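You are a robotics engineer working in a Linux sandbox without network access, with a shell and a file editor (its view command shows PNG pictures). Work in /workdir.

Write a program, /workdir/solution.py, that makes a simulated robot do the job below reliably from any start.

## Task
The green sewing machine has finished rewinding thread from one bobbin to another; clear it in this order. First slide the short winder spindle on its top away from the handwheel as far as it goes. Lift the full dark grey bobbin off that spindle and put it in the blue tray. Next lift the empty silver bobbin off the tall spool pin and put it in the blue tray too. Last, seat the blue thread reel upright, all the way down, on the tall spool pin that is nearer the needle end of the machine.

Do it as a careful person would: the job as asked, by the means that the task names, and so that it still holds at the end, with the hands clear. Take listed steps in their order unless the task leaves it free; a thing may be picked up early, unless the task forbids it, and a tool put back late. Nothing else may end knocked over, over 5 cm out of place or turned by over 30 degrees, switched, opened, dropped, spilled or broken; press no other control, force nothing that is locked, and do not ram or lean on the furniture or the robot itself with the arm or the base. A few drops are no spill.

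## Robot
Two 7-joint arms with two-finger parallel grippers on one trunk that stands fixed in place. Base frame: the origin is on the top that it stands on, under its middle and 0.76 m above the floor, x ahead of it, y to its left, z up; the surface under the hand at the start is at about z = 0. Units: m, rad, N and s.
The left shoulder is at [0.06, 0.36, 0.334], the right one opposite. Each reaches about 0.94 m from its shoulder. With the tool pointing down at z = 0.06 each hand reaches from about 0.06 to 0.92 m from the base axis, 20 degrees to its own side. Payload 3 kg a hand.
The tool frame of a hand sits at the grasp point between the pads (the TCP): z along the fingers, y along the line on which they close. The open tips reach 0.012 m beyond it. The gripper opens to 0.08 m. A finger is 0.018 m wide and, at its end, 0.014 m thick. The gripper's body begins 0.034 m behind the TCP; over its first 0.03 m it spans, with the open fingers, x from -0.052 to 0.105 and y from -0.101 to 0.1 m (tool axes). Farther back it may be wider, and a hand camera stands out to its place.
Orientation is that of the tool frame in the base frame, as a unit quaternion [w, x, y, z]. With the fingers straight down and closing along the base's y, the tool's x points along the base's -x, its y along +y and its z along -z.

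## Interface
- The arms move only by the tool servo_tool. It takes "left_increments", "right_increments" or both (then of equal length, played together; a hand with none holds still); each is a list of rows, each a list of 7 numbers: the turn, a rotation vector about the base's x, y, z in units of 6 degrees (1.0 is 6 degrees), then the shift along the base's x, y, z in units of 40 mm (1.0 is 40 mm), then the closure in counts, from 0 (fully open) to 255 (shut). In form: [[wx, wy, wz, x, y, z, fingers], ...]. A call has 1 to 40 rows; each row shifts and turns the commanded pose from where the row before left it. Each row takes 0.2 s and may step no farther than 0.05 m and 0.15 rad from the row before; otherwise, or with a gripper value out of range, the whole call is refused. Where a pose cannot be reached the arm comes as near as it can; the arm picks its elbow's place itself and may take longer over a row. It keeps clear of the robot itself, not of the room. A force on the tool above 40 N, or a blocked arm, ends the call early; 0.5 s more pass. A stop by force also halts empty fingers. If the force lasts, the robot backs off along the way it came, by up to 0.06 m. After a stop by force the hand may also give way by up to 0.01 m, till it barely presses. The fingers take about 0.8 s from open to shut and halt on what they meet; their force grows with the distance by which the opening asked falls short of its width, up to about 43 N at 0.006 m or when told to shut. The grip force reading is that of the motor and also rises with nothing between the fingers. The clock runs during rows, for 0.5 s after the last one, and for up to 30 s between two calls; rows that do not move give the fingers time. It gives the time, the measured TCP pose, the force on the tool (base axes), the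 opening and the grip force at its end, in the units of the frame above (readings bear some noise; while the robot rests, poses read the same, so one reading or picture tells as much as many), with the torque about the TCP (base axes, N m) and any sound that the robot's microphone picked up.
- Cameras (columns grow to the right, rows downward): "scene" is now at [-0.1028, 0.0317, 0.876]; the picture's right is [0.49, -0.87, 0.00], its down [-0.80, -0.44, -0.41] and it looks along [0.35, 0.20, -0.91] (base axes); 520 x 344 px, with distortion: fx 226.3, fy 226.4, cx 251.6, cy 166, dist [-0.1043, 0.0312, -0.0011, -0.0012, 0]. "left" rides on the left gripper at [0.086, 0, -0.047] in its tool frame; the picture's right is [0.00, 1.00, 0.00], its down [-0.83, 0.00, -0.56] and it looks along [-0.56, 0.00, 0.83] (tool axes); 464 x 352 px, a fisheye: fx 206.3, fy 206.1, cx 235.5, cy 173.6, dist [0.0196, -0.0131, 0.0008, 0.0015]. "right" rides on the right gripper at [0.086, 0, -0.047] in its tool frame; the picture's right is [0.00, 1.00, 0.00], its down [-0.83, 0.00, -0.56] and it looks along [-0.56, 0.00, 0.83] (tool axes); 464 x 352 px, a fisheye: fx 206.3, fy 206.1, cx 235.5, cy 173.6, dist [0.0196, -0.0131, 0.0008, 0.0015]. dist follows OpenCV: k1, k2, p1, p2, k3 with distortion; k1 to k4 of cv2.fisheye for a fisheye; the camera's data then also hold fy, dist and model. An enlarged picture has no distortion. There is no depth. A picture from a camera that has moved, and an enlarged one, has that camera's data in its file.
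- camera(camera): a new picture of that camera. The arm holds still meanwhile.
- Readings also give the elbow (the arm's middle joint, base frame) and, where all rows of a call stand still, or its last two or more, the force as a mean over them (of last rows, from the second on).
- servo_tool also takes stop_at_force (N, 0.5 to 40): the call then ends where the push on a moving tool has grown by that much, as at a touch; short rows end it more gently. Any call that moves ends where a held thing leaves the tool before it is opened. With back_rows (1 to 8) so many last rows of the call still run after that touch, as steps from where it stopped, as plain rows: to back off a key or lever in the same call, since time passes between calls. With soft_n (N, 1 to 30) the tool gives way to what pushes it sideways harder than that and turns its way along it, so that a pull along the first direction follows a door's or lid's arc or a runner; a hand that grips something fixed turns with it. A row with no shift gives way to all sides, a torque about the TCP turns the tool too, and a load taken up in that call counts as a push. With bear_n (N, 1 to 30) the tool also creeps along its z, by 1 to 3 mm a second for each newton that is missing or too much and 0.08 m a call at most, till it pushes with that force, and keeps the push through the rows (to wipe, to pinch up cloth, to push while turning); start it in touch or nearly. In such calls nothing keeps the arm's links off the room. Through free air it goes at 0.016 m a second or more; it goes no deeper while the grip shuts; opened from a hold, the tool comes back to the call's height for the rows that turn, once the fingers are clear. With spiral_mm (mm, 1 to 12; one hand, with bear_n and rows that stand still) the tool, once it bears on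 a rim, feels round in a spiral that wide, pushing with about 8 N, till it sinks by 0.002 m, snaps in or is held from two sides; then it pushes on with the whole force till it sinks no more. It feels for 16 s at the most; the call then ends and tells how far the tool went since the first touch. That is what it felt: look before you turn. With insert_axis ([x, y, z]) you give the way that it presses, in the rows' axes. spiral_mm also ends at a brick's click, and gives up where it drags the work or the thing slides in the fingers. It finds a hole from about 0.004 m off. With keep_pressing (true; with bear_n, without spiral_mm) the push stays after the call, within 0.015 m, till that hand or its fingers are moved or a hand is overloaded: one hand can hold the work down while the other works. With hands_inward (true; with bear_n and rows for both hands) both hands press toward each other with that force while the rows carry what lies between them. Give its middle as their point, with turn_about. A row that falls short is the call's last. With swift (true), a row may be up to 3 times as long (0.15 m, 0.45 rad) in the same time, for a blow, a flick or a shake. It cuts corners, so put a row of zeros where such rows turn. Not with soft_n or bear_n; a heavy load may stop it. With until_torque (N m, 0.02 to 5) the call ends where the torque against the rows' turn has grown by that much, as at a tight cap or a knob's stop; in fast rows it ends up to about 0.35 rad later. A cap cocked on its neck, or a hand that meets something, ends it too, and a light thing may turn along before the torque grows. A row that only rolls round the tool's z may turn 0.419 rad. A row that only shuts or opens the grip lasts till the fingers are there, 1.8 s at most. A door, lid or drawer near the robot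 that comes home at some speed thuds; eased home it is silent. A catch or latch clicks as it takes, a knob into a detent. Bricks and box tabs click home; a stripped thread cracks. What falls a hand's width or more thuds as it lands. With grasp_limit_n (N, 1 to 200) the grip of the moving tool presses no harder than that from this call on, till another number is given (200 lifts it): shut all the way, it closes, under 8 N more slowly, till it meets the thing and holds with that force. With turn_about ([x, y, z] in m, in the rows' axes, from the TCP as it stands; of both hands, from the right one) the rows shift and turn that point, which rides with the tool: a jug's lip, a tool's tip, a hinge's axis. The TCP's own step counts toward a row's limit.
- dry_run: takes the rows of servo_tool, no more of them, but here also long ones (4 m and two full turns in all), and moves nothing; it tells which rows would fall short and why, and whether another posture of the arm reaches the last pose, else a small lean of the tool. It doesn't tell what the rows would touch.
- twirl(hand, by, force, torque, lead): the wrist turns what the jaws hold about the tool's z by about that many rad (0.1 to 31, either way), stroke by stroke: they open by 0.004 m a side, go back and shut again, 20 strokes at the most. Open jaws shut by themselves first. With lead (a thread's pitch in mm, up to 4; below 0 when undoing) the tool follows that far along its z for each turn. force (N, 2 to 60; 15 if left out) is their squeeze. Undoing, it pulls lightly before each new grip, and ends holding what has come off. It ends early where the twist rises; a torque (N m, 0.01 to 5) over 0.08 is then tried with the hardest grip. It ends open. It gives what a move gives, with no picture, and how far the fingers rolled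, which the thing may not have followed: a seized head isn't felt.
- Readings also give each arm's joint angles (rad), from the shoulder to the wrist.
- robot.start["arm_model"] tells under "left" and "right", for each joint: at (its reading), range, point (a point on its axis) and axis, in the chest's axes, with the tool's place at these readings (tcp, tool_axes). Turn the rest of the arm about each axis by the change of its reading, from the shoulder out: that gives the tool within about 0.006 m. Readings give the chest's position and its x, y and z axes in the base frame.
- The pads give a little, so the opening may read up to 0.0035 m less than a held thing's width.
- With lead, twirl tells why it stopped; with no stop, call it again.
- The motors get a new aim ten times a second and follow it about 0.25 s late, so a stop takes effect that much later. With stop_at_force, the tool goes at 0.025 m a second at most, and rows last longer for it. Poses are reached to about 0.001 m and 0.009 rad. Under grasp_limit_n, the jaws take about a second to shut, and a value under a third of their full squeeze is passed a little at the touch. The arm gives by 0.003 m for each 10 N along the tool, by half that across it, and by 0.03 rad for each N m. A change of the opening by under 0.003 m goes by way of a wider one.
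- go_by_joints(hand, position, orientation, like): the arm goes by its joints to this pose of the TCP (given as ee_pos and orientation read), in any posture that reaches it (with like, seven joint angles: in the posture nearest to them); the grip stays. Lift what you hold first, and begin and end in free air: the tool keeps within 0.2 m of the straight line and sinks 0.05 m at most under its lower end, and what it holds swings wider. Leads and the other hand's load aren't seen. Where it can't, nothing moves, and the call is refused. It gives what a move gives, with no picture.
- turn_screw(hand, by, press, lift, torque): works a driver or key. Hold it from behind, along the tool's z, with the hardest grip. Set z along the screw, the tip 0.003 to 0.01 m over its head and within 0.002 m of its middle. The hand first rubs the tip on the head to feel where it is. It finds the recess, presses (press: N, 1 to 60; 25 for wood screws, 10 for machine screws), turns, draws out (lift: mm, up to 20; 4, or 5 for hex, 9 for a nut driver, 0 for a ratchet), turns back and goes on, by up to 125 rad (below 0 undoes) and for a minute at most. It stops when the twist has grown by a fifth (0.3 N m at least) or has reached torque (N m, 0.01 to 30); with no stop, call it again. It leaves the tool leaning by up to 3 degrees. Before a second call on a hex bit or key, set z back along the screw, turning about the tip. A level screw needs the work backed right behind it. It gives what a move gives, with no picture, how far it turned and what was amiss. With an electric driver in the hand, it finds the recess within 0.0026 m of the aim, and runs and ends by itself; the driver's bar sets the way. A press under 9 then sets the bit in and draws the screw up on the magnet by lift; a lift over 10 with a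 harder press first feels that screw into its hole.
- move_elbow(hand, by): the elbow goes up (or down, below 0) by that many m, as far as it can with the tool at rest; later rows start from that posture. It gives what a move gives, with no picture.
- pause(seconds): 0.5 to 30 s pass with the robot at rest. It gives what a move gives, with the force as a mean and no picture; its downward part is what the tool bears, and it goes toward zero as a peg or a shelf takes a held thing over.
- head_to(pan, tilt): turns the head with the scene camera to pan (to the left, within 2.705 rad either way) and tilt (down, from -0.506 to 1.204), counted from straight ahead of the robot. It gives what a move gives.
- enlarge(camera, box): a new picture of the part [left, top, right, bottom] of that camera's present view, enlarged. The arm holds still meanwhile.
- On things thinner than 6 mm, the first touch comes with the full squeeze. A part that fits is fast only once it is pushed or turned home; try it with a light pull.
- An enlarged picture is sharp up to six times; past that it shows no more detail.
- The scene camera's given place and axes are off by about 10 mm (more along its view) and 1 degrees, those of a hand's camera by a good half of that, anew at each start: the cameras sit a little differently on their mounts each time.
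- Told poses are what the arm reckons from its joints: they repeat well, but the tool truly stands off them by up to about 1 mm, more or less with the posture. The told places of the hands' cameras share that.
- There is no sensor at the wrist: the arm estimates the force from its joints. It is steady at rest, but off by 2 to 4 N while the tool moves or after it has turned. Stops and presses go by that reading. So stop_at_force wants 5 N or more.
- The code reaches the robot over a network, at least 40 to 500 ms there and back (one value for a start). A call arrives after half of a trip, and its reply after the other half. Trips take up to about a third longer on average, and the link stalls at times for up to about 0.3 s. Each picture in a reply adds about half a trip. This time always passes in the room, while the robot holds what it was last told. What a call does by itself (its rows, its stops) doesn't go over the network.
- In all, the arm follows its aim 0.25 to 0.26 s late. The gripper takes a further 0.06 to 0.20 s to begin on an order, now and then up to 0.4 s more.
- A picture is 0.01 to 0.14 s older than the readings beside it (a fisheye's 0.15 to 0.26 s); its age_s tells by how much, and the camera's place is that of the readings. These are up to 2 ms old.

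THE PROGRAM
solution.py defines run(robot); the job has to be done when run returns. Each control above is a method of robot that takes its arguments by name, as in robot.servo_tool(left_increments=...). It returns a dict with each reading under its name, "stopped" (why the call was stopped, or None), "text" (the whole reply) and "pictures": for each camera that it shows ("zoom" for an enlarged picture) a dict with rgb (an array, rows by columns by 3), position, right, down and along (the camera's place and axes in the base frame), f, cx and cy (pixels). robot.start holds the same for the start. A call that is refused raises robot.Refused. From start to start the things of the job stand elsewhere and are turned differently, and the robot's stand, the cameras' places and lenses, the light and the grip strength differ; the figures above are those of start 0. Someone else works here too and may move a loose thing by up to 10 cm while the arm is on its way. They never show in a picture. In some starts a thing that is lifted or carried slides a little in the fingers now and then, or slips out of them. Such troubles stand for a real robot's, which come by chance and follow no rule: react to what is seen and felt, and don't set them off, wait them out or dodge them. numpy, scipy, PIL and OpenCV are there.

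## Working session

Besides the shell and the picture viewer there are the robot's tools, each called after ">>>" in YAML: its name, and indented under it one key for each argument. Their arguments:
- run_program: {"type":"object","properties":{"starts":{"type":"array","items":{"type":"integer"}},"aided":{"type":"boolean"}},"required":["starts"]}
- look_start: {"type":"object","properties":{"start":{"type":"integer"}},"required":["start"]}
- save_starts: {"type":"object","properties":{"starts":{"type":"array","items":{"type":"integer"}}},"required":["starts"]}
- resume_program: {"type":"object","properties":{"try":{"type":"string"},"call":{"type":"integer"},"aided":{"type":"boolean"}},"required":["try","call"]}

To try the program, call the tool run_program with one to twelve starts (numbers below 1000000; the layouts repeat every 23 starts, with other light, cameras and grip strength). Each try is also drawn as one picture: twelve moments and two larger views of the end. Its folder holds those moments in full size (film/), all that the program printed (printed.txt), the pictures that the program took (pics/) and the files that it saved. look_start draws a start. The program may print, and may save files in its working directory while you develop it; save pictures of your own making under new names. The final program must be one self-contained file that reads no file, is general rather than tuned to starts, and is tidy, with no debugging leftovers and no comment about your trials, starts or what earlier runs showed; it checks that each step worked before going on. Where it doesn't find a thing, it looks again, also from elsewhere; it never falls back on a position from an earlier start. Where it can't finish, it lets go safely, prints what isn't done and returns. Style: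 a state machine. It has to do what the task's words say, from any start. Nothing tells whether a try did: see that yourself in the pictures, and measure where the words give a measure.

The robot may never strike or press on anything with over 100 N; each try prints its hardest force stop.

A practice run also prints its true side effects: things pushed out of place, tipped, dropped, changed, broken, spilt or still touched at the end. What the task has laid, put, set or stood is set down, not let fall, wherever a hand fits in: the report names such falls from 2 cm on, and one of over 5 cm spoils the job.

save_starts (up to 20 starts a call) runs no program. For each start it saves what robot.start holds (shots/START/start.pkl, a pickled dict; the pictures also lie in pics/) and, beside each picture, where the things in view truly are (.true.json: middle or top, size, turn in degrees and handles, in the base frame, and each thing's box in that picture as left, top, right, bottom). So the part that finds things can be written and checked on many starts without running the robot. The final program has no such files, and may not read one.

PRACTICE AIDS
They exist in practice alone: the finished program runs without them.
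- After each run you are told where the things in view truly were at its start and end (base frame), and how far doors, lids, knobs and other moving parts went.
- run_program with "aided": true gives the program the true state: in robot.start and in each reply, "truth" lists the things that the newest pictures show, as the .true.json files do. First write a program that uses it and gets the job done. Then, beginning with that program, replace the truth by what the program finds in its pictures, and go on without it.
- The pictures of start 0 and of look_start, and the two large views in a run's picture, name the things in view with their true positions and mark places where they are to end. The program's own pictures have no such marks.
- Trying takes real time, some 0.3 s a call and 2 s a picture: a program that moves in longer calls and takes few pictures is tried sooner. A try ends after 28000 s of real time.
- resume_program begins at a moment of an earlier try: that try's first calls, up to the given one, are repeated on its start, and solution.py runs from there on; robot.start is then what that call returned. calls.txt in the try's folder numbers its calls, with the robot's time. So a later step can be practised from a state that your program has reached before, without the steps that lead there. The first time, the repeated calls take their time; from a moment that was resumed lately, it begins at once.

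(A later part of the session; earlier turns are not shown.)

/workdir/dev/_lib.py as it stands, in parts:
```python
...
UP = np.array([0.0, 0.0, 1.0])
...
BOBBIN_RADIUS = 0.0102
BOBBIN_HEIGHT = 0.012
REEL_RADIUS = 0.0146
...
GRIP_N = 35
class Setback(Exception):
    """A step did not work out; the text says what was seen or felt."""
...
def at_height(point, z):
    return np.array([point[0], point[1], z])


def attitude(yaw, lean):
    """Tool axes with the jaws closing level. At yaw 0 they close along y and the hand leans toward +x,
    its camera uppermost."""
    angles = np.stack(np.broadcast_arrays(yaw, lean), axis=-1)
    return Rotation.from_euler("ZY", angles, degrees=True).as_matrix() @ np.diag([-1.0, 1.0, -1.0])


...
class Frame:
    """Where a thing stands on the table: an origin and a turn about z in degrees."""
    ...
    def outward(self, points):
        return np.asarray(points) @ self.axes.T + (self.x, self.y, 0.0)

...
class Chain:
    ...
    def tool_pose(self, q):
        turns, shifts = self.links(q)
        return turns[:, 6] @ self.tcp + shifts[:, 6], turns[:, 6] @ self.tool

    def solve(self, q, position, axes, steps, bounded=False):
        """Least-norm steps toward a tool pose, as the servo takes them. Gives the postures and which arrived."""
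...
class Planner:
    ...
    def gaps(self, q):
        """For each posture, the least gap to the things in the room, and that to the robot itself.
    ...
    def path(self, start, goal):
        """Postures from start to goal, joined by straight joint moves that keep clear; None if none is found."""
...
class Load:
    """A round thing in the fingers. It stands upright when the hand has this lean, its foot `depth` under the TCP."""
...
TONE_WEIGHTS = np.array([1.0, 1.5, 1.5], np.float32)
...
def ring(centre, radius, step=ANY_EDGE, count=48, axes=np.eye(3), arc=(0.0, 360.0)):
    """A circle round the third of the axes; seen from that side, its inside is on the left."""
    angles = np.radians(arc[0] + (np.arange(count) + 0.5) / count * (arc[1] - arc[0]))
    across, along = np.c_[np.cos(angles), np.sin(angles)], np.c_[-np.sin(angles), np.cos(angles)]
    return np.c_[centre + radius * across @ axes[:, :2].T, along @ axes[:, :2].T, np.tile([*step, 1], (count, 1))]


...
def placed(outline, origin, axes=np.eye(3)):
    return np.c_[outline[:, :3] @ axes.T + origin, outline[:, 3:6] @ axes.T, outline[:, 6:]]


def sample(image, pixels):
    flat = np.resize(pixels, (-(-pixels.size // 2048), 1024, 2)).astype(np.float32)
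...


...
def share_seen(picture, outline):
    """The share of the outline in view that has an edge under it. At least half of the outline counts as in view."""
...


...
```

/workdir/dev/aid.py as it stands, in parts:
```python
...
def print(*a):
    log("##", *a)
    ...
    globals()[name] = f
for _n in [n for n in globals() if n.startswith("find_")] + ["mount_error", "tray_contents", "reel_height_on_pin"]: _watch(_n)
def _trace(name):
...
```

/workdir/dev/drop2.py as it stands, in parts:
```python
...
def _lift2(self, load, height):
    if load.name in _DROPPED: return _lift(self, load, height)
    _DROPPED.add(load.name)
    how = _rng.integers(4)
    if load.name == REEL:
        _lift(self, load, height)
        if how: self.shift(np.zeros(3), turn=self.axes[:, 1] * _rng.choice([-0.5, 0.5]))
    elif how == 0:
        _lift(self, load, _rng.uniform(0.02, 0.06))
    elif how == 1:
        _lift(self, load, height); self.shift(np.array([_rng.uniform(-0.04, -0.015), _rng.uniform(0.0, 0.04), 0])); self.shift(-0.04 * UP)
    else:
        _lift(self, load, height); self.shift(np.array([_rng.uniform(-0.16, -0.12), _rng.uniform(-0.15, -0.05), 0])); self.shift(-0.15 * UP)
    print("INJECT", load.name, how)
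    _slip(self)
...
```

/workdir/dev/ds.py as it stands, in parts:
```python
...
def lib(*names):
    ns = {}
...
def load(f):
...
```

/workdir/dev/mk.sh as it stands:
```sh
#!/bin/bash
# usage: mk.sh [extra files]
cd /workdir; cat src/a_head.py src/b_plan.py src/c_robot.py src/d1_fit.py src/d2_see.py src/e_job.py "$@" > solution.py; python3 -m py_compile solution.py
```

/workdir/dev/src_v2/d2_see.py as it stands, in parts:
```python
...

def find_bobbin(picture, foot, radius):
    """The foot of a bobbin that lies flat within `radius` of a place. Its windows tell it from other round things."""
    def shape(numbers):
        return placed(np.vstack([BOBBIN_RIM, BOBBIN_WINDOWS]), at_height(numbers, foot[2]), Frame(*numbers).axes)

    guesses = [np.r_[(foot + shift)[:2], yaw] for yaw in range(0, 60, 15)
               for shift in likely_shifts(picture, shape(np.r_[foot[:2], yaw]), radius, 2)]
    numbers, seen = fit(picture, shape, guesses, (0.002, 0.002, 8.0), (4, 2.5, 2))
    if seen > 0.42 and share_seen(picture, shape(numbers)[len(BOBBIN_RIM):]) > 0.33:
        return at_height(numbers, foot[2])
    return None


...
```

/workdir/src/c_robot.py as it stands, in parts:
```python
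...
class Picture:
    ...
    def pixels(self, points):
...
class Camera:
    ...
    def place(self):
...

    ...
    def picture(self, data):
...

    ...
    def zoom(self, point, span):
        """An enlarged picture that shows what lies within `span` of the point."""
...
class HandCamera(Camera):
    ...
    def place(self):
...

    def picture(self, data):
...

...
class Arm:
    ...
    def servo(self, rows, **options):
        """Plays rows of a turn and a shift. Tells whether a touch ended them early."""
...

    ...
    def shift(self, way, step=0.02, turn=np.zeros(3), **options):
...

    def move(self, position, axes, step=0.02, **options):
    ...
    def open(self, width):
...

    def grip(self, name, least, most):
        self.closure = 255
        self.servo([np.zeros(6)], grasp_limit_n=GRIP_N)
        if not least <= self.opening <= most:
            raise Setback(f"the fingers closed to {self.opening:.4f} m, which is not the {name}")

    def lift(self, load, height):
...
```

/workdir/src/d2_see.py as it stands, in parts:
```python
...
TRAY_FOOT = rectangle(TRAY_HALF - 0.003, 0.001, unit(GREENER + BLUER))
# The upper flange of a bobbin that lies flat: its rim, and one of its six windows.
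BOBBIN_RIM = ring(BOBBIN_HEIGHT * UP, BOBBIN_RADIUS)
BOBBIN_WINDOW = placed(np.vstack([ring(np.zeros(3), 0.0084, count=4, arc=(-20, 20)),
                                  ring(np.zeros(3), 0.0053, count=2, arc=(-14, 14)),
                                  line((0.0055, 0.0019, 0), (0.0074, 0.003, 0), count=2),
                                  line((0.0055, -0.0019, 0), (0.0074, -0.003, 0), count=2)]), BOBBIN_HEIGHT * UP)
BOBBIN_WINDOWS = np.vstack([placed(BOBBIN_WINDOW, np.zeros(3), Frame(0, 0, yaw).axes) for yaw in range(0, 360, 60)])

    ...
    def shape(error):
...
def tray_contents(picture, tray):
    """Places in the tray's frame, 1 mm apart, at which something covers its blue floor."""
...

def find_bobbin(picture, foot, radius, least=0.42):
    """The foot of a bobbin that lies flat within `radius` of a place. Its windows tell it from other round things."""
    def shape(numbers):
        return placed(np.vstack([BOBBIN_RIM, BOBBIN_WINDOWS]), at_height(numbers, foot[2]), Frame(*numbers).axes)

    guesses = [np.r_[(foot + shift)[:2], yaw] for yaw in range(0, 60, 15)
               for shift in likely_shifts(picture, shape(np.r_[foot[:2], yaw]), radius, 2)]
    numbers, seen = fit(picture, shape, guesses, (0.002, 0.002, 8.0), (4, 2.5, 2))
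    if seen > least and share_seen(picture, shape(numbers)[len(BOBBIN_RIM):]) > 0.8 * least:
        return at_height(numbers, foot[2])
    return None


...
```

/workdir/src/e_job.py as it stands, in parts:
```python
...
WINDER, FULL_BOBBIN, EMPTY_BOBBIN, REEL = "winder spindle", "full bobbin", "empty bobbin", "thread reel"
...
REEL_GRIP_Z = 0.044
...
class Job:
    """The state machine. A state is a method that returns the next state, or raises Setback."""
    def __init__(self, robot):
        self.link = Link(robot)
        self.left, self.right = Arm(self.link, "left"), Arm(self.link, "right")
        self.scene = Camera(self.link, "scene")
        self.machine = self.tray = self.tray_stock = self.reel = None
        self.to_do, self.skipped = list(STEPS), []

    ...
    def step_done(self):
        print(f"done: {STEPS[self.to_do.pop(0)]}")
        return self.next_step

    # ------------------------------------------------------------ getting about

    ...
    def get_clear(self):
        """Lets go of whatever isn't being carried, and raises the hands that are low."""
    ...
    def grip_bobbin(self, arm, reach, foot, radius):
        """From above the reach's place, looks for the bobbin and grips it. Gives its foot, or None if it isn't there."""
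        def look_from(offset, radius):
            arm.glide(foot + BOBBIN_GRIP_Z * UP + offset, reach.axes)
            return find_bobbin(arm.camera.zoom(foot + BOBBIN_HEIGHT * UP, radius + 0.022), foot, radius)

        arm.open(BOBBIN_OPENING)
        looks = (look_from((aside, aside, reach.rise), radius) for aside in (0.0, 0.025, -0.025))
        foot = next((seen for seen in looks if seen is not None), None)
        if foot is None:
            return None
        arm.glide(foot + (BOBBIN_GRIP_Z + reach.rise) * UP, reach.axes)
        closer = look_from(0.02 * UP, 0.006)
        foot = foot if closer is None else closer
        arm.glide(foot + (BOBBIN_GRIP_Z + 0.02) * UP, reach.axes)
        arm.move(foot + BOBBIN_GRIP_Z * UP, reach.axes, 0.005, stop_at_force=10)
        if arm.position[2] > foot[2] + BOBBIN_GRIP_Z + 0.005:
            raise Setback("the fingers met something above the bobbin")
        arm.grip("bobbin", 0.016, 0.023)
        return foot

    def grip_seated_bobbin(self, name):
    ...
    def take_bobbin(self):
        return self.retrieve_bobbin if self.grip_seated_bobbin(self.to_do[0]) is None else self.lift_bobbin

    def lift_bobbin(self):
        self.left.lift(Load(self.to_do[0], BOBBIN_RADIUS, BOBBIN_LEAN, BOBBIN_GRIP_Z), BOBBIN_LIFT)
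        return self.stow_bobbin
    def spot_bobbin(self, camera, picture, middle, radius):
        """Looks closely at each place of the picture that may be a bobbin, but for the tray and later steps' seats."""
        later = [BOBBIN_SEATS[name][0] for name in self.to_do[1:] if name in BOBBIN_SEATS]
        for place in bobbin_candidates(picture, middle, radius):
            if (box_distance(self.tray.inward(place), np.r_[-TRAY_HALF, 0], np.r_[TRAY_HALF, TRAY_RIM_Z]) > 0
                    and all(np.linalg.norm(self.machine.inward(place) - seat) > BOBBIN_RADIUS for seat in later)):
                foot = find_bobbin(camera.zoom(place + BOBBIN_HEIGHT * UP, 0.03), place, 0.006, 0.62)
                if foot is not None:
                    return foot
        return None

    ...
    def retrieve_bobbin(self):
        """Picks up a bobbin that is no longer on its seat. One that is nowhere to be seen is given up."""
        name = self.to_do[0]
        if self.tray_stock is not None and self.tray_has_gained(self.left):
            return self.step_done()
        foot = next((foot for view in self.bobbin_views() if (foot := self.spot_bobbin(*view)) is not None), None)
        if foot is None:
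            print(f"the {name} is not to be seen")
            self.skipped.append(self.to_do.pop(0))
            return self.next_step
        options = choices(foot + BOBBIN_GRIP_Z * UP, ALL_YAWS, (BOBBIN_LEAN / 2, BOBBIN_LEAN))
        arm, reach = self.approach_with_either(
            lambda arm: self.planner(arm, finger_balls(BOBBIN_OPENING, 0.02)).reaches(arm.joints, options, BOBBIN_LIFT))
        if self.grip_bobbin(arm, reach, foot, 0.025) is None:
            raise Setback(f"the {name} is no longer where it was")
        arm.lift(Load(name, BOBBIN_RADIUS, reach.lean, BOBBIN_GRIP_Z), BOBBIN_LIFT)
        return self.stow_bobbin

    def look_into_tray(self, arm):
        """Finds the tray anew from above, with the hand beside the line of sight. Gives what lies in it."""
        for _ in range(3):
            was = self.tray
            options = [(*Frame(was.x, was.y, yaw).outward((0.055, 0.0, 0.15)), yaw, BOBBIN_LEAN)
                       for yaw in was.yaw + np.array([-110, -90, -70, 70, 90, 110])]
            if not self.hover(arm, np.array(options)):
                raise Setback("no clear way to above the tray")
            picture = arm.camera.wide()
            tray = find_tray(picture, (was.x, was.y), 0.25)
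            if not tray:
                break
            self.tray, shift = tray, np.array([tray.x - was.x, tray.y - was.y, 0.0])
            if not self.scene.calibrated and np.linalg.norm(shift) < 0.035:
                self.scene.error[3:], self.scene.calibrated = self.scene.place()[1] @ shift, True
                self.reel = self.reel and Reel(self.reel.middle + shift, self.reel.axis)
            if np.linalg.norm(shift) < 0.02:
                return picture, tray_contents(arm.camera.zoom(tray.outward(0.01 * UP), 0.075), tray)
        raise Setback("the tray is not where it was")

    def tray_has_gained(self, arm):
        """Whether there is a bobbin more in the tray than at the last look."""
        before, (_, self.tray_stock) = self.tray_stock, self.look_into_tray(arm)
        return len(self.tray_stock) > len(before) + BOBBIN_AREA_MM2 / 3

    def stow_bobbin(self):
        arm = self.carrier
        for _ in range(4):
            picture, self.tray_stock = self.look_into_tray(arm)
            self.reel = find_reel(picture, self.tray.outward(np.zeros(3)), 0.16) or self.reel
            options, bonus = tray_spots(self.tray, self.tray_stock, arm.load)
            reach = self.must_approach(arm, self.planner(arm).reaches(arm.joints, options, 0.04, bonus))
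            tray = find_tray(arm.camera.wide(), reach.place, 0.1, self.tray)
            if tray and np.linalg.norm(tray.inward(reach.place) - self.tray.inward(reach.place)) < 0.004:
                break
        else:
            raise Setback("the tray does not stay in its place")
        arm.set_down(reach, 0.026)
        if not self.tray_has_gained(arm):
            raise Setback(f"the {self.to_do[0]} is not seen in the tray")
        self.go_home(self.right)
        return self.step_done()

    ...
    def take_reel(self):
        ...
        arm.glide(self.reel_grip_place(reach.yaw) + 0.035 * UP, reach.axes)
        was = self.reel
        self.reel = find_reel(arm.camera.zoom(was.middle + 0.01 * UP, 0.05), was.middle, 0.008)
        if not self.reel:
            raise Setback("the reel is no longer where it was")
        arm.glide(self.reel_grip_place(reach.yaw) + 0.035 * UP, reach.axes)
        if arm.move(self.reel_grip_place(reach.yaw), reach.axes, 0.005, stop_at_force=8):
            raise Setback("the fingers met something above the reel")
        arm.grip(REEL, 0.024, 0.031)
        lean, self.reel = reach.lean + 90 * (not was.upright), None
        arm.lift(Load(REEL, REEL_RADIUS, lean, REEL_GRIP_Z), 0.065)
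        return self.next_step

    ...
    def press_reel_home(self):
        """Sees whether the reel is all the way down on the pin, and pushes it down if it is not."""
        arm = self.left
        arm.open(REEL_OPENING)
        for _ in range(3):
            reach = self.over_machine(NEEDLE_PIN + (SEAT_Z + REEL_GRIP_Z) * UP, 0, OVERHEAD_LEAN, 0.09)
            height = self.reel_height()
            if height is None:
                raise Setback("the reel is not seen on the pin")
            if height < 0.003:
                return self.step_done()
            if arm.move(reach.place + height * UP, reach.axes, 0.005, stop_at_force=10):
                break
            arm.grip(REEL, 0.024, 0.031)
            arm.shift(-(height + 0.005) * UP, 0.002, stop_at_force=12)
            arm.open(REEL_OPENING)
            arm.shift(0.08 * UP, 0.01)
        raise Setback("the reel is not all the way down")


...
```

View /workdir/view/m.png

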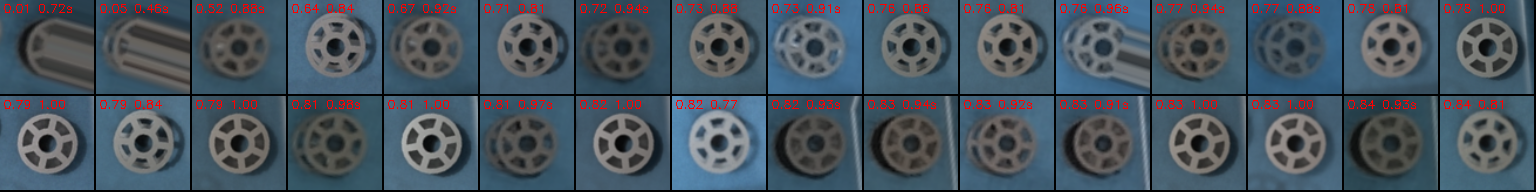

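```bash
cd /workdir; python3 - <<'EOF'
def rep(a,b):
    global s
    assert s.count(a)==1, (s.count(a), a)
    s=s.replace(a,b)
p='src/d2_see.py'; s=open(p).read()
rep('''def find_bobbin(picture, foot, radius, least=0.42):
    """The foot of a bobbin that lies flat within `radius` of a place. Its windows tell it from other round things."""''','''def find_bobbin(picture, foot, radius):
    """The foot of what looks most like a bobbin lying flat within `radius` of a place."""''')
rep('''    if seen > least and share_seen(picture, shape(numbers)[len(BOBBIN_RIM):]) > 0.8 * least:
        return at_height(numbers, foot[2])
    return None
''','''    return at_height(numbers, foot[2]) if seen > 0.38 else None


def shows_windows(picture, foot):
    """Tells a bobbin from other round things: the tones round its flange rise and fall six times."""
    circles = [ring(foot + BOBBIN_HEIGHT * UP, radius, count=72)[:, :3] for radius in (0.006, 0.0068, 0.0076)]
    tones = sample(picture.tones, picture.pixels(circles)).mean(axis=0) * TONE_WEIGHTS
    power = (np.abs(np.fft.rfft(tones, axis=0)) ** 2).sum(axis=1)
    return power[6] > 0.45 * power[3:].sum()
''')
rep('''BOBBIN_RIM = ring(BOBBIN_HEIGHT * UP, BOBBIN_RADIUS)
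''','')
rep("# The upper flange of a bobbin that lies flat: its rim, and one of its six windows.","# The upper flange of a bobbin that lies flat: one of its six windows, and the whole of it.")
rep('''BOBBIN_WINDOWS = np.vstack([placed(BOBBIN_WINDOW, np.zeros(3), Frame(0, 0, yaw).axes) for yaw in range(0, 360, 60)])''',
'''BOBBIN_FLANGE = np.vstack([ring(BOBBIN_HEIGHT * UP, BOBBIN_RADIUS)]
                          + [placed(BOBBIN_WINDOW, np.zeros(3), Frame(0, 0, yaw).axes) for yaw in range(0, 360, 60)])''')
rep("np.vstack([BOBBIN_RIM, BOBBIN_WINDOWS])","BOBBIN_FLANGE")
open(p,'w').write(s)

p='src/c_robot.py'; s=open(p).read()
rep('''    def grip(self, name, least, most):
        self.closure = 255
        self.servo([np.zeros(6)], grasp_limit_n=GRIP_N)
        if not least <= self.opening <= most:
            raise Setback(f"the fingers closed to {self.opening:.4f} m, which is not the {name}")
''','''    def grip(self, radius):
        """Shuts the fingers. Tells whether they hold a thing of that radius."""
        self.closure = 255
        self.servo([np.zeros(6)], grasp_limit_n=GRIP_N)
        return -0.0052 < self.opening - 2 * radius < 0.0025
''')
open(p,'w').write(s)

p='src/e_job.py'; s=open(p).read()
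rep('''        arm.grip("bobbin", 0.016, 0.023)
        return foot
''','''        if arm.grip(BOBBIN_RADIUS):
            return foot
        self.get_clear()
        return None
''')
rep('''        arm.grip(REEL, 0.024, 0.031)
        lean,''','''        if not arm.grip(REEL_RADIUS):
            raise Setback("the fingers have not closed on the reel")
        lean,''')
rep('''            if arm.move(reach.place + height * UP, reach.axes, 0.005, stop_at_force=10):
                break
            arm.grip(REEL, 0.024, 0.031)
''','''            if arm.move(reach.place + height * UP, reach.axes, 0.005, stop_at_force=10) or not arm.grip(REEL_RADIUS):
                break
''')
rep('''        return self.retrieve_bobbin if self.grip_seated_bobbin(self.to_do[0]) is None else self.lift_bobbin

    def lift_bobbin(self):
''','''        name = self.to_do[0]
        if self.grip_seated_bobbin(name) is not None:
            return self.lift_bobbin
        if name == self.last_lifted:
            return self.retrieve_bobbin
        raise Setback(f"the {name} is not found on its seat")

    def lift_bobbin(self):
        self.last_lifted = self.to_do[0]
''')
rep("self.machine = self.tray = self.tray_stock = self.reel = None","self.machine = self.tray = self.tray_stock = self.reel = self.last_lifted = None")
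rep('''                foot = find_bobbin(camera.zoom(place + BOBBIN_HEIGHT * UP, 0.03), place, 0.006, 0.62)
                if foot is not None:
''','''                close = camera.zoom(place + BOBBIN_HEIGHT * UP, 0.03)
                foot = find_bobbin(close, place, 0.006)
                if foot is not None and shows_windows(close, foot):
''')
rep("        if self.tray_stock is not None and self.tray_has_gained(self.left):","        if self.tray_has_gained(self.left):")
rep('''                return self.next_step
        raise Setback("the tray is not to be seen")
''','''                if self.tray_stock is None:
                    self.look_into_tray(self.left)
                return self.next_step
        raise Setback("the tray is not to be seen")
''')
rep('''beside the line of sight. Gives what lies in it."""''','''beside the line of sight, and notes what lies in it."""''')
rep('''                return picture, tray_contents(arm.camera.zoom(tray.outward(0.01 * UP), 0.075), tray)
''','''                self.tray_stock = tray_contents(arm.camera.zoom(tray.outward(0.01 * UP), 0.075), tray)
                return picture
''')
rep('''        before, (_, self.tray_stock) = self.tray_stock, self.look_into_tray(arm)
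''','''        before = self.tray_stock
        self.look_into_tray(arm)
''')
rep("            picture, self.tray_stock = self.look_into_tray(arm)\n","            picture = self.look_into_tray(arm)\n")
open(p,'w').write(s)
p='dev/drop2.py'; s=open(p).read()
rep("_rng.uniform(-0.15, -0.05), 0])); self.shift(-0.15 * UP)","_rng.uniform(-0.05, 0.0) - 0.1 * (load.name == EMPTY_BOBBIN), 0])); self.shift(-0.1 * UP)")
open(p,'w').write(s)
EOF
sed -i 's/"mount_error", "tray_contents"/"mount_error", "shows_windows", "tray_contents"/' dev/aid.py
dev/mk.sh dev/aid.py dev/drop2.py
```

```text
(no output)
```

>>> run_program:
  starts: [6,9,11,13]
  aided: true

```text
start 6: the program ran to its end; ended at 1532 s after 1419 calls; force stops 0; side effects: bobbin grey tipped; bobbin bare was dropped, not set down; picture: runs/024_start6/film.png
truly, at the start (base frame, m): bobbin middle [0.362, 0.129, 0.287], turned 0.0 degrees; blue bobbin tray top [0.23, -0.03, 0.003], turned 85.0 degrees; empty bobbin middle [0.39, 0.302, 0.285], turned 0.0 degrees; thread reel middle [0.191, 0.078, 0.028], turned 143.0 degrees; green sewing machine left spool pin top [0.39, 0.302, 0.279], turned -90.0 degrees; green sewing machine carry grip middle [0.368, 0.238, 0.28], turned to -0.0 degrees (shut 0.0, open 90.0); green sewing machine tension dial middle [0.315, 0.333, 0.228], turned to 60.0 degrees (shut 0.0, open 180.0); green sewing machine handwheel middle [0.37, 0.087, 0.218], turned to -0.0 degrees (shut 0.0, open 360.0); green sewing machine stitch length slider middle [0.314, 0.179, 0.223], slid to 0.022 (shut 0.0, open 0.033)
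truly, at the end (base frame, m): green sewing machine bobbin winder middle [0.362, 0.14, 0.278], slid to 0.0 (shut 0.0, open 0.011); bobbin middle [0.388, 0.194, 0.287], turned -109.0 degrees; blue bobbin tray top [0.23, -0.03, 0.003], turned 85.0 degrees; empty bobbin middle [0.23, 0.165, 0.006], turned 0.0 degrees; thread reel middle [0.191, 0.078, 0.028], turned 143.0 degrees; green sewing machine left spool pin top [0.39, 0.302, 0.279], turned -90.0 degrees; lid middle [0.565, 0.59, 0.069], turned -90.0 degrees; green sewing machine presser foot lever middle [0.433, 0.392, 0.151], turned to 69.7 degrees (shut 0.0, open 70.0); thread cone middle [0.485, 0.62, 0.048], turned 0.0 degrees; button jar middle [0.565, 0.59, 0.037], turned -90.0 degrees; green sewing machine tension dial middle [0.316, 0.333, 0.228], turned to 60.0 degrees (shut 0.0, open 180.0); green sewing machine carry grip middle [0.368, 0.237, 0.28], turned to -0.0 degrees (shut 0.0, open 90.0); thread reel middle [0.545, 0.71, 0.028], turned 0.0 degrees
truly, parts that move: green sewing machine carry grip turns from 0 (shut) to 90 (open) degrees: -0 at the start, -0 to -0 on the way, -0 at the end; green sewing machine tension dial turns from 0 (shut) to 180 (open) degrees: 60 at the start, 60 to 60 on the way, 60 at the end; green sewing machine handwheel turns from 0 (shut) to 360 (open) degrees: -0 at the start, -0 to -0 on the way, -0 at the end; green sewing machine stitch length slider slides from 0 (shut) to 33 (open) mm: 22 at the start, 22 to 22 on the way, 22 at the end; green sewing machine presser foot slides from 0 (shut) to 7 (open) mm: 7 at the start, 7 to 7 on the way, 7 at the end; green sewing machine stitch dial turns from 0 (shut) to 250 (open) degrees: 0 at the start, 0 to 0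 on the way, 0 at the end; green sewing machine bobbin cover slides from 0 (shut) to 27 (open) mm: 0 at the start, 0 to 0 on the way, 0 at the end; green sewing machine reverse lever slides from 0 (shut) to 12 (open) mm: -0 at the start, -0 to -0 on the way, -0 at the end
INJECT full bobbin 0
lift_bobbin: the full bobbin is no longer between the fingers
the full bobbin is not to be seen
INJECT empty bobbin 3
lift_bobbin: the empty bobbin is no longer between the fingers
retrieve_bobbin: no clear way to the empty bobbin
retrieve_bobbin: no clear way to the empty bobbin
retrieve_bobbin: no clear way to the empty bobbin
retrieve_bobbin: no clear way to the empty bobbin
retrieve_bobbin: no clear way to the empty bobbin
retrieve_bobbin: no clear way to the empty bobbin
retrieve_bobbin: no clear way to the empty bobbin
retrieve_bobbin: no clear way to the empty bobbin
retrieve_bobbin: no clear way to the empty bobbin
retrieve_bobbin: no clear way to the empty bobbin
retrieve_bobbin: no clear way to the empty bobbin
retrieve_bobbin: no clear way to the empty bobbin
retrieve_bobbin: no clear way to the empty bobbin
retrieve_bobbin: no clear way to the empty bobbin
retrieve_bobbin: no clear way to the empty bobbin
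not done: put the full bobbin in the tray
not done: put the empty bobbin in the tray
not done: seat the thread reel on its spool pin

start 9: the program ran to its end; ended at 804 s after 480 calls; force stops 0; side effects: none; picture: runs/024_start9/film.png
truly, at the start (base frame, m): bobbin middle [0.362, 0.279, 0.287], turned 0.0 degrees; blue bobbin tray top [0.23, 0.12, 0.003], turned 85.0 degrees; empty bobbin middle [0.39, 0.452, 0.285], turned 0.0 degrees; thread reel middle [0.044, 0.129, 0.028], turned -27.0 degrees; green sewing machine left spool pin top [0.39, 0.452, 0.279], turned -90.0 degrees; green sewing machine carry grip middle [0.368, 0.388, 0.28], turned to -0.0 degrees (shut 0.0, open 90.0); green sewing machine tension dial middle [0.315, 0.483, 0.228], turned to 60.0 degrees (shut 0.0, open 180.0); green sewing machine handwheel middle [0.37, 0.237, 0.218], turned to -0.0 degrees (shut 0.0, open 360.0); green sewing machine run button middle [0.318, 0.483, 0.203], slid to -0.0 (shut 0.0, open 0.003); green sewing machine stitch length slider middle [0.314, 0.329, 0.223], slid to 0.022 (shut 0.0, open 0.033)
truly, at the end (base frame, m): green sewing machine bobbin winder middle [0.362, 0.29, 0.278], slid to 0.0 (shut 0.0, open 0.011); bobbin middle [0.228, 0.135, 0.01], turned -82.0 degrees; blue bobbin tray top [0.23, 0.119, 0.003], turned 85.0 degrees; empty bobbin middle [0.247, 0.1, 0.01], turned -12.0 degrees; thread reel middle [0.5, 0.147, 0.013], turned 8.0 degrees; green sewing machine left spool pin top [0.39, 0.452, 0.279], turned -90.0 degrees; green sewing machine carry grip middle [0.368, 0.387, 0.28], turned to -0.0 degrees (shut 0.0, open 90.0); green sewing machine presser foot lever middle [0.433, 0.542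, 0.151], turned to 69.8 degrees (shut 0.0, open 70.0); green sewing machine tension dial middle [0.315, 0.483, 0.228], turned to 60.0 degrees (shut 0.0, open 180.0); green sewing machine winder shaft middle [0.362, 0.29, 0.283], turned to -12.3 degrees (shut 0.0, open 360.0); lid middle [0.565, 0.74, 0.069], turned -90.0 degrees; green sewing machine middle [0.367, 0.435, 0.172], turned -90.0 degrees; green sewing machine stitch length slider middle [0.314, 0.329, 0.223], slid to 0.022 (shut 0.0, open 0.033)
truly, parts that move: green sewing machine carry grip turns from 0 (shut) to 90 (open) degrees: -0 at the start, -0 to -0 on the way, -0 at the end; green sewing machine tension dial turns from 0 (shut) to 180 (open) degrees: 60 at the start, 60 to 60 on the way, 60 at the end; green sewing machine handwheel turns from 0 (shut) to 360 (open) degrees: -0 at the start, -0 to -0 on the way, 0 at the end; green sewing machine run button slides from 0 (shut) to 3 (open) mm: -0 at the start, -0 to -0 on the way, -0 at the end; green sewing machine stitch length slider slides from 0 (shut) to 33 (open) mm: 22 at the start, 22 to 22 on the way, 22 at the end; green sewing machine stitch dial turns from 0 (shut) to 250 (open) degrees: 0 at the start, 0 to 0 on the way, 0 at the end; green sewing machine reverse lever slides from 0 (shut) to 12 (open) mm: -0 at the start, -0 to -0 on the way, -0 at the end; green sewing machine bobbin cover slides from 0 (shut) to 27 (open) mm: 0 at the start, 0 to 0 on the way, 0 at the end
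INJECT full bobbin 3
lift_bobbin: the full bobbin is no longer between the fingers
INJECT empty bobbin 0
lift_bobbin: the empty bobbin is no longer between the fingers
take_reel: no clear way to the thread reel
take_reel: the right hand fell short of its aim
seat_reel: the thread reel is no longer between the fingers
take_reel: no clear way to the thread reel
take_reel: no clear way to the thread reel
take_reel: no clear way to the thread reel
take_reel: no clear way to the thread reel
take_reel: no clear way to the thread reel
take_reel: no clear way to the thread reel
take_reel: no clear way to the thread reel
take_reel: no clear way to the thread reel
take_reel: no clear way to the thread reel
take_reel: no clear way to the thread reel
take_reel: no clear way to the thread reel
take_reel: no clear way to the thread reel
not done: seat the thread reel on its spool pin

start 11: the program ran to its end; ended at 496 s after 360 calls; force stops 0; side effects: none; picture: runs/024_start11/film.png
truly, at the start (base frame, m): bobbin middle [0.312, 0.229, 0.287], turned 0.0 degrees; blue bobbin tray top [0.18, 0.07, 0.003], turned 85.0 degrees; empty bobbin middle [0.34, 0.402, 0.285], turned 0.0 degrees; thread reel middle [0.039, 0.188, 0.028], turned 106.0 degrees; green sewing machine left spool pin top [0.34, 0.402, 0.279], turned -90.0 degrees; green sewing machine carry grip middle [0.318, 0.338, 0.28], turned to -0.0 degrees (shut 0.0, open 90.0); green sewing machine tension dial middle [0.265, 0.433, 0.228], turned to 60.0 degrees (shut 0.0, open 180.0); green sewing machine handwheel middle [0.32, 0.187, 0.218], turned to -0.0 degrees (shut 0.0, open 360.0)
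truly, at the end (base frame, m): bobbin middle [0.199, 0.051, 0.01], turned 150.0 degrees; blue bobbin tray top [0.18, 0.07, 0.003], turned 85.0 degrees; empty bobbin middle [0.181, 0.103, 0.01], turned 177.0 degrees; thread reel middle [0.34, 0.402, 0.307], turned 176.0 degrees; green sewing machine left spool pin top [0.34, 0.402, 0.279], turned -90.0 degrees; green sewing machine presser foot lever middle [0.383, 0.492, 0.151], turned to 69.7 degrees (shut 0.0, open 70.0); green sewing machine carry grip middle [0.318, 0.337, 0.28], turned to -0.0 degrees (shut 0.0, open 90.0); lid middle [0.515, 0.69, 0.069], turned -90.0 degrees; green sewing machine tension dial middle [0.265, 0.433, 0.228], turned to 60.0 degrees (shut 0.0, open 180.0); button jar middle [0.515, 0.69, 0.037], turned -90.0 degrees
truly, parts that move: green sewing machine carry grip turns from 0 (shut) to 90 (open) degrees: -0 at the start, -0 to 24.8 on the way, -0 at the end; green sewing machine tension dial turns from 0 (shut) to 180 (open) degrees: 60 at the start, 60 to 60 on the way, 60 at the end; green sewing machine handwheel turns from 0 (shut) to 360 (open) degrees: -0 at the start, -0 to -0 on the way, 0 at the end; green sewing machine presser foot lever turns from 0 (shut) to 70 (open) degrees: 70 at the start, 69.7 to 70 on the way, 69.7 at the end; green sewing machine presser foot slides from 0 (shut) to 7 (open) mm: 7 at the start, 7 to 7 on the way, 7 at the end; green sewing machine stitch length slider slides from 0 (shut) to 33 (open) mm: 22 at the start, 22 to 22 on the way, 22 at the end; green sewing machine stitch dial turns from 0 (shut) to 250 (open) degrees: 0 at the start, 0 to 0 on the way, 0 at the end; green sewing machine reverse lever slides from 0 (shut) to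 12 (open) mm: -0 at the start, -0 to -0 on the way, -0 at the end
INJECT full bobbin 0
lift_bobbin: the full bobbin is no longer between the fingers
retrieve_bobbin: the full bobbin is no longer where it was
INJECT empty bobbin 1
lift_bobbin: the empty bobbin is no longer between the fingers
take_reel: the left hand fell short of its aim

start 13: the program ran to its end; ended at 693 s after 495 calls; force stops 0; side effects: none; picture: runs/024_start13/film.png
truly, at the start (base frame, m): bobbin middle [0.362, 0.179, 0.287], turned 0.0 degrees; blue bobbin tray top [0.23, 0.02, 0.003], turned 85.0 degrees; empty bobbin middle [0.39, 0.352, 0.285], turned 0.0 degrees; thread reel middle [0.108, 0.072, 0.028], turned 113.0 degrees; green sewing machine left spool pin top [0.39, 0.352, 0.279], turned -90.0 degrees; green sewing machine carry grip middle [0.368, 0.288, 0.28], turned to -0.0 degrees (shut 0.0, open 90.0); green sewing machine tension dial middle [0.315, 0.383, 0.228], turned to 60.0 degrees (shut 0.0, open 180.0); green sewing machine stitch length slider middle [0.314, 0.229, 0.223], slid to 0.022 (shut 0.0, open 0.033); green sewing machine handwheel middle [0.37, 0.137, 0.218], turned to -0.0 degrees (shut 0.0, open 360.0); green sewing machine middle [0.367, 0.336, 0.172], turned -90.0 degrees
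truly, at the end (base frame, m): green sewing machine bobbin winder middle [0.362, 0.19, 0.278], slid to 0.0 (shut 0.0, open 0.011); bobbin middle [0.34, 0.19, 0.283], turned 0.0 degrees; blue bobbin tray top [0.23, 0.02, 0.003], turned 85.0 degrees; empty bobbin middle [0.39, 0.352, 0.285], turned 0.0 degrees; thread reel middle [0.108, 0.072, 0.028], turned 113.0 degrees; green sewing machine left spool pin top [0.39, 0.352, 0.279], turned -90.0 degrees; green sewing machine presser foot lever middle [0.433, 0.442, 0.151], turned to 69.7 degrees (shut 0.0, open 70.0); lid middle [0.565, 0.64, 0.069], turned -90.0 degrees; green sewing machine tension dial middle [0.315, 0.383, 0.228], turned to 60.0 degrees (shut 0.0, open 180.0); green sewing machine carry grip middle [0.368, 0.287, 0.28], turned to -0.0 degrees (shut 0.0, open 90.0); thread cone middle [0.485, 0.67, 0.048], turned 0.0 degrees; button jar middle [0.565, 0.64, 0.037], turned -90.0 degrees
truly, parts that move: green sewing machine carry grip turns from 0 (shut) to 90 (open) degrees: -0 at the start, -0 to -0 on the way, -0 at the end; green sewing machine tension dial turns from 0 (shut) to 180 (open) degrees: 60 at the start, 60 to 60 on the way, 60 at the end; green sewing machine stitch length slider slides from 0 (shut) to 33 (open) mm: 22 at the start, 22 to 22 on the way, 22 at the end; green sewing machine handwheel turns from 0 (shut) to 360 (open) degrees: -0 at the start, -0 to -0 on the way, 0 at the end; green sewing machine stitch dial turns from 0 (shut) to 250 (open) degrees: 0 at the start, 0 to 0 on the way, 0 at the end; green sewing machine reverse lever slides from 0 (shut) to 12 (open) mm: -0 at the start, -0 to -0 on the way, -0 at the end; green sewing machine bobbin cover slides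 from 0 (shut) to 27 (open) mm: 0 at the start, 0 to 0 on the way, 0 at the end; green sewing machine bobbin winder slides from 0 (shut) to 11 (open) mm: 11 at the start, -0 to 11 on the way, 0 at the end
INJECT full bobbin 1
lift_bobbin: the full bobbin is no longer between the fingers
take_bobbin: the fingers met something above the bobbin
take_bobbin: the fingers met something above the bobbin
take_bobbin: the fingers met something above the bobbin
take_bobbin: the fingers met something above the bobbin
take_bobbin: the fingers met something above the bobbin
take_bobbin: the fingers met something above the bobbin
take_bobbin: the fingers met something above the bobbin
take_bobbin: the fingers met something above the bobbin
take_bobbin: the fingers met something above the bobbin
take_bobbin: the fingers met something above the bobbin
take_bobbin: the fingers met something above the bobbin
take_bobbin: the fingers met something above the bobbin
take_bobbin: the fingers met something above the bobbin
take_bobbin: the fingers met something above the bobbin
take_bobbin: the fingers met something above the bobbin
take_bobbin: the fingers met something above the bobbin
not done: put the full bobbin in the tray
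not done: put the empty bobbin in the tray
not done: seat the thread reel on its spool pin
```

```bash
cd /workdir; grep -n -B22 -A22 "seat_reel: the thread" runs/024_start9/log.txt | cut -c1-250; grep -n -B3 -A1 "fell short" runs/024_start9/log.txt | cut -c1-330
```

```text
154-    p87 find_reel -> [-0.0175  0.0848  0.028 ] [0. 0. 1.] [0.9] 0.3s
155-  [462.9] approach right [-0.0175  0.0848  0.044 ] yaw 110 lean 45.0 room 0.016 [ 0.81  1.    1.12  1.89 -0.73  1.74  0.44]
156-    p88 find_reel -> [-0.017   0.0837  0.028 ] [0. 0. 1.] [0.98] 0.4s
157-    p89 find_reel -> [-0.0169  0.0834  0.028 ] [0. 0. 1.] [0.89] 0.4s
158-    servo_tool t 480.6 at [-0.0169, 0.0835, 0.1092] F [0.0, -0.4, -2.1] w 0.0285 stopped None {'right hand out of reach, approached as far as the arm can': "row 7 (row 7: the arm would meet the robot's body; short by 0.0 m and 0.07 rad)"}
159-## take_reel: the right hand fell short of its aim
160-[480.6] call 278 regroup w0.0456/0.0285
161-[485.2] call 280 survey w0.0456/0.0285
162-    p90 find_machine -> [0.3544 0.4173 0.23  ] [] 0.0s
163-  [507.8] approach left [0.3994 0.4173 0.46  ] yaw 0 lean 34.0 room 0.103 [-1.08 -0.43  0.79  2.01  0.08  2.   -0.41]
164-    p91 find_deck -> (0.3895 0.4499 -0.2) [0.88] 0.5s
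165-    p92 find_tray -> (0.2289 0.1194 -5.2) [1.0] 0.4s
166-[511.2] call 294 move_reel w0.0456/0.0261
167-  [523.1] approach right [0.32  0.02  0.044] yaw 40 lean 45.0 room 0.050 [0.6  0.58 0.33 1.92 0.   1.44 0.25]
168-    servo_tool t 528.5 at [0.3203, 0.0202, 0.0473] F [1.0, 0.4, 0.8] w 0.0261 stopped touch {}
169-[533.5] call 302 take_reel w0.0456/0.0464
170-    p94 find_reel -> [0.3117 0.0139 0.028 ] [0. 0. 1.] [0.91] 0.4s
171-  [551.8] approach left [0.3117 0.0139 0.044 ] yaw -44 lean 35.0 room 0.032 [-0.12  0.7   1.05  2.16 -0.47  1.31  0.53]
172-    p95 find_reel -> [0.3131 0.0145 0.028 ] [0. 0. 1.] [0.96] 0.4s
173-    p96 find_reel -> [0.3135 0.0147 0.028 ] [0. 0. 1.] [0.96] 0.4s
174-[565.6] call 320 seat_reel w0.0273/0.0464
175-    go_by_joints t 571.6 at [0.3891, 0.4495, 0.4334] F [1.9, 1.2, -0.9] w 0.0 stopped stopped (left hand): the held thing left the tool; the commanded pose is now the measured one {'heard': 'thud', 'stopped (left hand)': 'the held thing left the 
176:## seat_reel: the thread reel is no longer between the fingers
177-[571.6] call 322 regroup w0.0/0.0464
178-[573.6] call 323 survey w0.0101/0.0464
179-    p97 find_machine -> [0.3546 0.4138 0.23  ] [] 0.0s
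180-  [582.4] approach left [0.3996 0.4138 0.46  ] yaw 0 lean 34.0 room 0.105 [-1.07 -0.43  0.79  2.01  0.08  2.   -0.4 ]
181-    p98 find_deck -> (0.3896 0.4499 -0.3) [0.88] 0.5s
182-    p99 reel_height_on_pin -> None [0.23, 0.19, 0.19, 0.21, 0.17] 0.7s
183-    p100 find_tray -> (0.2290 0.1196 -5.2) [1.0] 0.4s
184-    p101 find_reel -> [0.5003 0.1423 0.0146] [-0.115  0.993  0.   ] [0.38, 0.77] 0.6s
185-[587.1] call 334 take_reel w0.0101/0.0464
186-    p103 find_reel -> [0.5003 0.1423 0.0146] [-0.114  0.993  0.   ] [0.4, 0.77] 0.6s
187-  [587.1] approach left None
188-  [587.1] approach right None
189-## take_reel: no clear way to the thread reel
190-[587.1] call 336 regroup w0.0101/0.0464
191-[587.1] call 336 survey w0.0101/0.0464
192-    p104 find_machine -> [0.3546 0.4149 0.23  ] [] 0.0s
193-  [600.5] approach left [0.3996 0.4149 0.46  ] yaw 0 lean 34.0 room 0.105 [-1.08 -0.43  0.8   2.01  0.08  2.   -0.4 ]
194-    p105 find_deck -> (0.3894 0.4503 -0.3) [0.87] 0.5s
195-    p106 reel_height_on_pin -> None [0.21, 0.21, 0.15, 0.17, 0.21] 0.7s
196-    p107 find_tray -> (0.2289 0.1195 -5.1) [1.0] 0.4s
197-    p108 find_reel -> [0.5002 0.1421 0.0146] [-0.112  0.994  0.   ] [0.32, 0.77] 0.6s
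198-[605.2] call 346 take_reel w0.0101/0.0464
156-    p88 find_reel -> [-0.017   0.0837  0.028 ] [0. 0. 1.] [0.98] 0.4s
157-    p89 find_reel -> [-0.0169  0.0834  0.028 ] [0. 0. 1.] [0.89] 0.4s
158-    servo_tool t 480.6 at [-0.0169, 0.0835, 0.1092] F [0.0, -0.4, -2.1] w 0.0285 stopped None {'right hand out of reach, approached as far as the arm can': "row 7 (row 7: the arm would meet the robot's body; short by 0.0 m and 0.07 rad)"}
159:## take_reel: the right hand fell short of its aim
160-[480.6] call 278 regroup w0.0456/0.0285
```

```bash
cd /workdir; sed -n 318,324p runs/024_start9/calls.txt | cut -c1-420; ls runs/024_start9/film; python3 - <<'EOF'
import sys; sys.path.insert(0,'dev')
from ds import *
L = lib()
r = load(glob.glob("runs/024_start9/p096*")[0]); R = r["readings"]
print(R["left_joint angles"], R["left_ee_pos"])
EOF
```

```text
318 560.2 s servo_tool
319 561.9 s servo_tool
320 565.6 s servo_tool
321 569.2 s go_by_joints
322 571.6 s go_by_joints
323 573.6 s servo_tool
324 576.3 s go_by_joints
00_0s.png
01_44s.png
02_81s.png
03_130s.png
04_182s.png
05_286s.png
06_374s.png
07_530s.png
08_596s.png
09_671s.png
10_731s.png
11_804s.png
[-0.037, 0.723, 0.949, 2.15, -0.48, 1.251, 0.517] [0.3131, 0.0149, 0.0788]
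```

```bash
cd /workdir; cat > dev/probe.py <<'EOF'


def run(robot):
    job = Job(robot); arm = job.left
    job.machine = Frame(0.3895, 0.4499, -0.2); job.tray = Frame(0.229, 0.1195, -5)
    arm.closure = 255; arm.load = Load(REEL, REEL_RADIUS, 35, REEL_GRIP_Z)
    print("at", arm.position, arm.joints, arm.opening)
    planner = job.planner(arm, arm.riding)
    axes = attitude(-0.2, 35); goal, ok = arm.chain.solve(np.array([[-0.85, -0.4, 0.7, 2.0, 0.1, 1.95, -0.2]]), np.array([0.3891, 0.4495, 0.4334]), axes, 20)
    qs = np.linspace(arm.joints, goal[0], 11)
    print(np.c_[arm.chain.tool_pose(qs)[0], planner.gaps(qs)])
    r = robot.go_by_joints(hand="left", position=[0.3891, 0.4495, 0.4334], orientation=np.roll(Rotation.from_matrix(axes).as_quat(), 1).tolist(), like=goal[0].tolist())
    print(r["t"], r["stopped"], r["left_gripper_width"], r["left_joint angles"])
EOF
dev/mk.sh dev/aid.py dev/probe.py
```

```text
(no output)
```

>>> resume_program:
  try: "024_start9"
  call: 321

```text
start 9: the program ran to its end; ended at 573 s after 4 calls; force stops 0; side effects: reel blue is still touched; picture: runs/025_start9/film.png
truly, at the start (base frame, m): bobbin middle [0.362, 0.279, 0.287], turned 0.0 degrees; blue bobbin tray top [0.23, 0.12, 0.003], turned 85.0 degrees; empty bobbin middle [0.39, 0.452, 0.285], turned 0.0 degrees; thread reel middle [0.044, 0.129, 0.028], turned -27.0 degrees; green sewing machine left spool pin top [0.39, 0.452, 0.279], turned -90.0 degrees; green sewing machine carry grip middle [0.368, 0.388, 0.28], turned to -0.0 degrees (shut 0.0, open 90.0); green sewing machine tension dial middle [0.315, 0.483, 0.228], turned to 60.0 degrees (shut 0.0, open 180.0); green sewing machine handwheel middle [0.37, 0.237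, 0.218], turned to -0.0 degrees (shut 0.0, open 360.0); green sewing machine run button middle [0.318, 0.483, 0.203], slid to -0.0 (shut 0.0, open 0.003); green sewing machine stitch length slider middle [0.314, 0.329, 0.223], slid to 0.022 (shut 0.0, open 0.033)
truly, at the end (base frame, m): green sewing machine bobbin winder middle [0.362, 0.29, 0.278], slid to 0.0 (shut 0.0, open 0.011); bobbin middle [0.228, 0.135, 0.01], turned -82.0 degrees; blue bobbin tray top [0.23, 0.119, 0.003], turned 85.0 degrees; empty bobbin middle [0.247, 0.1, 0.01], turned -12.0 degrees; thread reel middle [0.387, 0.449, 0.417], turned -67.0 degrees; green sewing machine left spool pin top [0.39, 0.452, 0.279], turned -90.0 degrees; green sewing machine carry grip middle [0.368, 0.387, 0.28], turned to -0.0 degrees (shut 0.0, open 90.0); green sewing machine winder shaft middle [0.362, 0.29, 0.283], turned to -12.3 degrees (shut 0.0, open 360.0); green sewing machine middle [0.367, 0.435, 0.172], turned -90.0 degrees; green sewing machine presser foot lever middle [0.433, 0.542, 0.151], turned to 69.8 degrees (shut 0.0, open 70.0); green sewing machine handwheel middle [0.37, 0.237, 0.218], turned to 0.0 degrees (shut 0.0, open 360.0); green sewing machine stitch dial middle [0.31, 0.324, 0.135], turned to 0.0 degrees (shut 0.0, open 250.0); green sewing machine bobbin cover middle [0.324, 0.542, 0.074], slid to 0.0 (shut 0.0, open 0.027); green sewing machine reverse lever middle [0.309, 0.268, 0.102], slid to -0.0 (shut 0.0, open 0.012)
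truly, parts that move: green sewing machine carry grip turns from 0 (shut) to 90 (open) degrees: -0 at the start, -0 to -0 on the way, -0 at the end; green sewing machine tension dial turns from 0 (shut) to 180 (open) degrees: 60 at the start, 60 to 60 on the way, 60 at the end; green sewing machine handwheel turns from 0 (shut) to 360 (open) degrees: -0 at the start, -0 to -0 on the way, 0 at the end; green sewing machine run button slides from 0 (shut) to 3 (open) mm: -0 at the start, -0 to -0 on the way, -0 at the end; green sewing machine stitch length slider slides from 0 (shut) to 33 (open) mm: 22 at the start, 22 to 22 on the way, 22 at the end; green sewing machine stitch dial turns from 0 (shut) to 250 (open) degrees: 0 at the start, 0 to 0 on the way, 0 at the end; green sewing machine reverse lever slides from 0 (shut) to 12 (open) mm: -0 at the start, -0 to -0 on the way, -0 at the end; green sewing machine bobbin cover slides from 0 (shut) to 27 (open) mm: 0 at the start, 0 to 0 on the way, 0 at the end
at [0.4922 0.2296 0.2788] [-0.265  0.178  0.674  2.    -0.26   1.621  0.113] 0.0273
[[0.4924 0.2293 0.2788 0.0594 0.1837]
 [0.4913 0.2593 0.2967 0.0538 0.1829]
 [0.4876 0.2881 0.3143 0.0545 0.1822]
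 [0.4813 0.3154 0.3313 0.0499 0.1814]
 [0.4727 0.3409 0.3478 0.0479 0.1806]
 [0.4621 0.3645 0.3637 0.0494 0.1798]
 [0.4498 0.386  0.379  0.0549 0.179 ]
 [0.436  0.4053 0.3937 0.0479 0.1782]
 [0.4211 0.4224 0.4076 0.0345 0.1774]
 [0.4054 0.4371 0.4209 0.0321 0.1766]
 [0.3891 0.4495 0.4334 0.0405 0.1758]]
573.1 None 0.0265 [-0.848, -0.346, 0.571, 2.091, -0.021, 1.923, -0.365]
```

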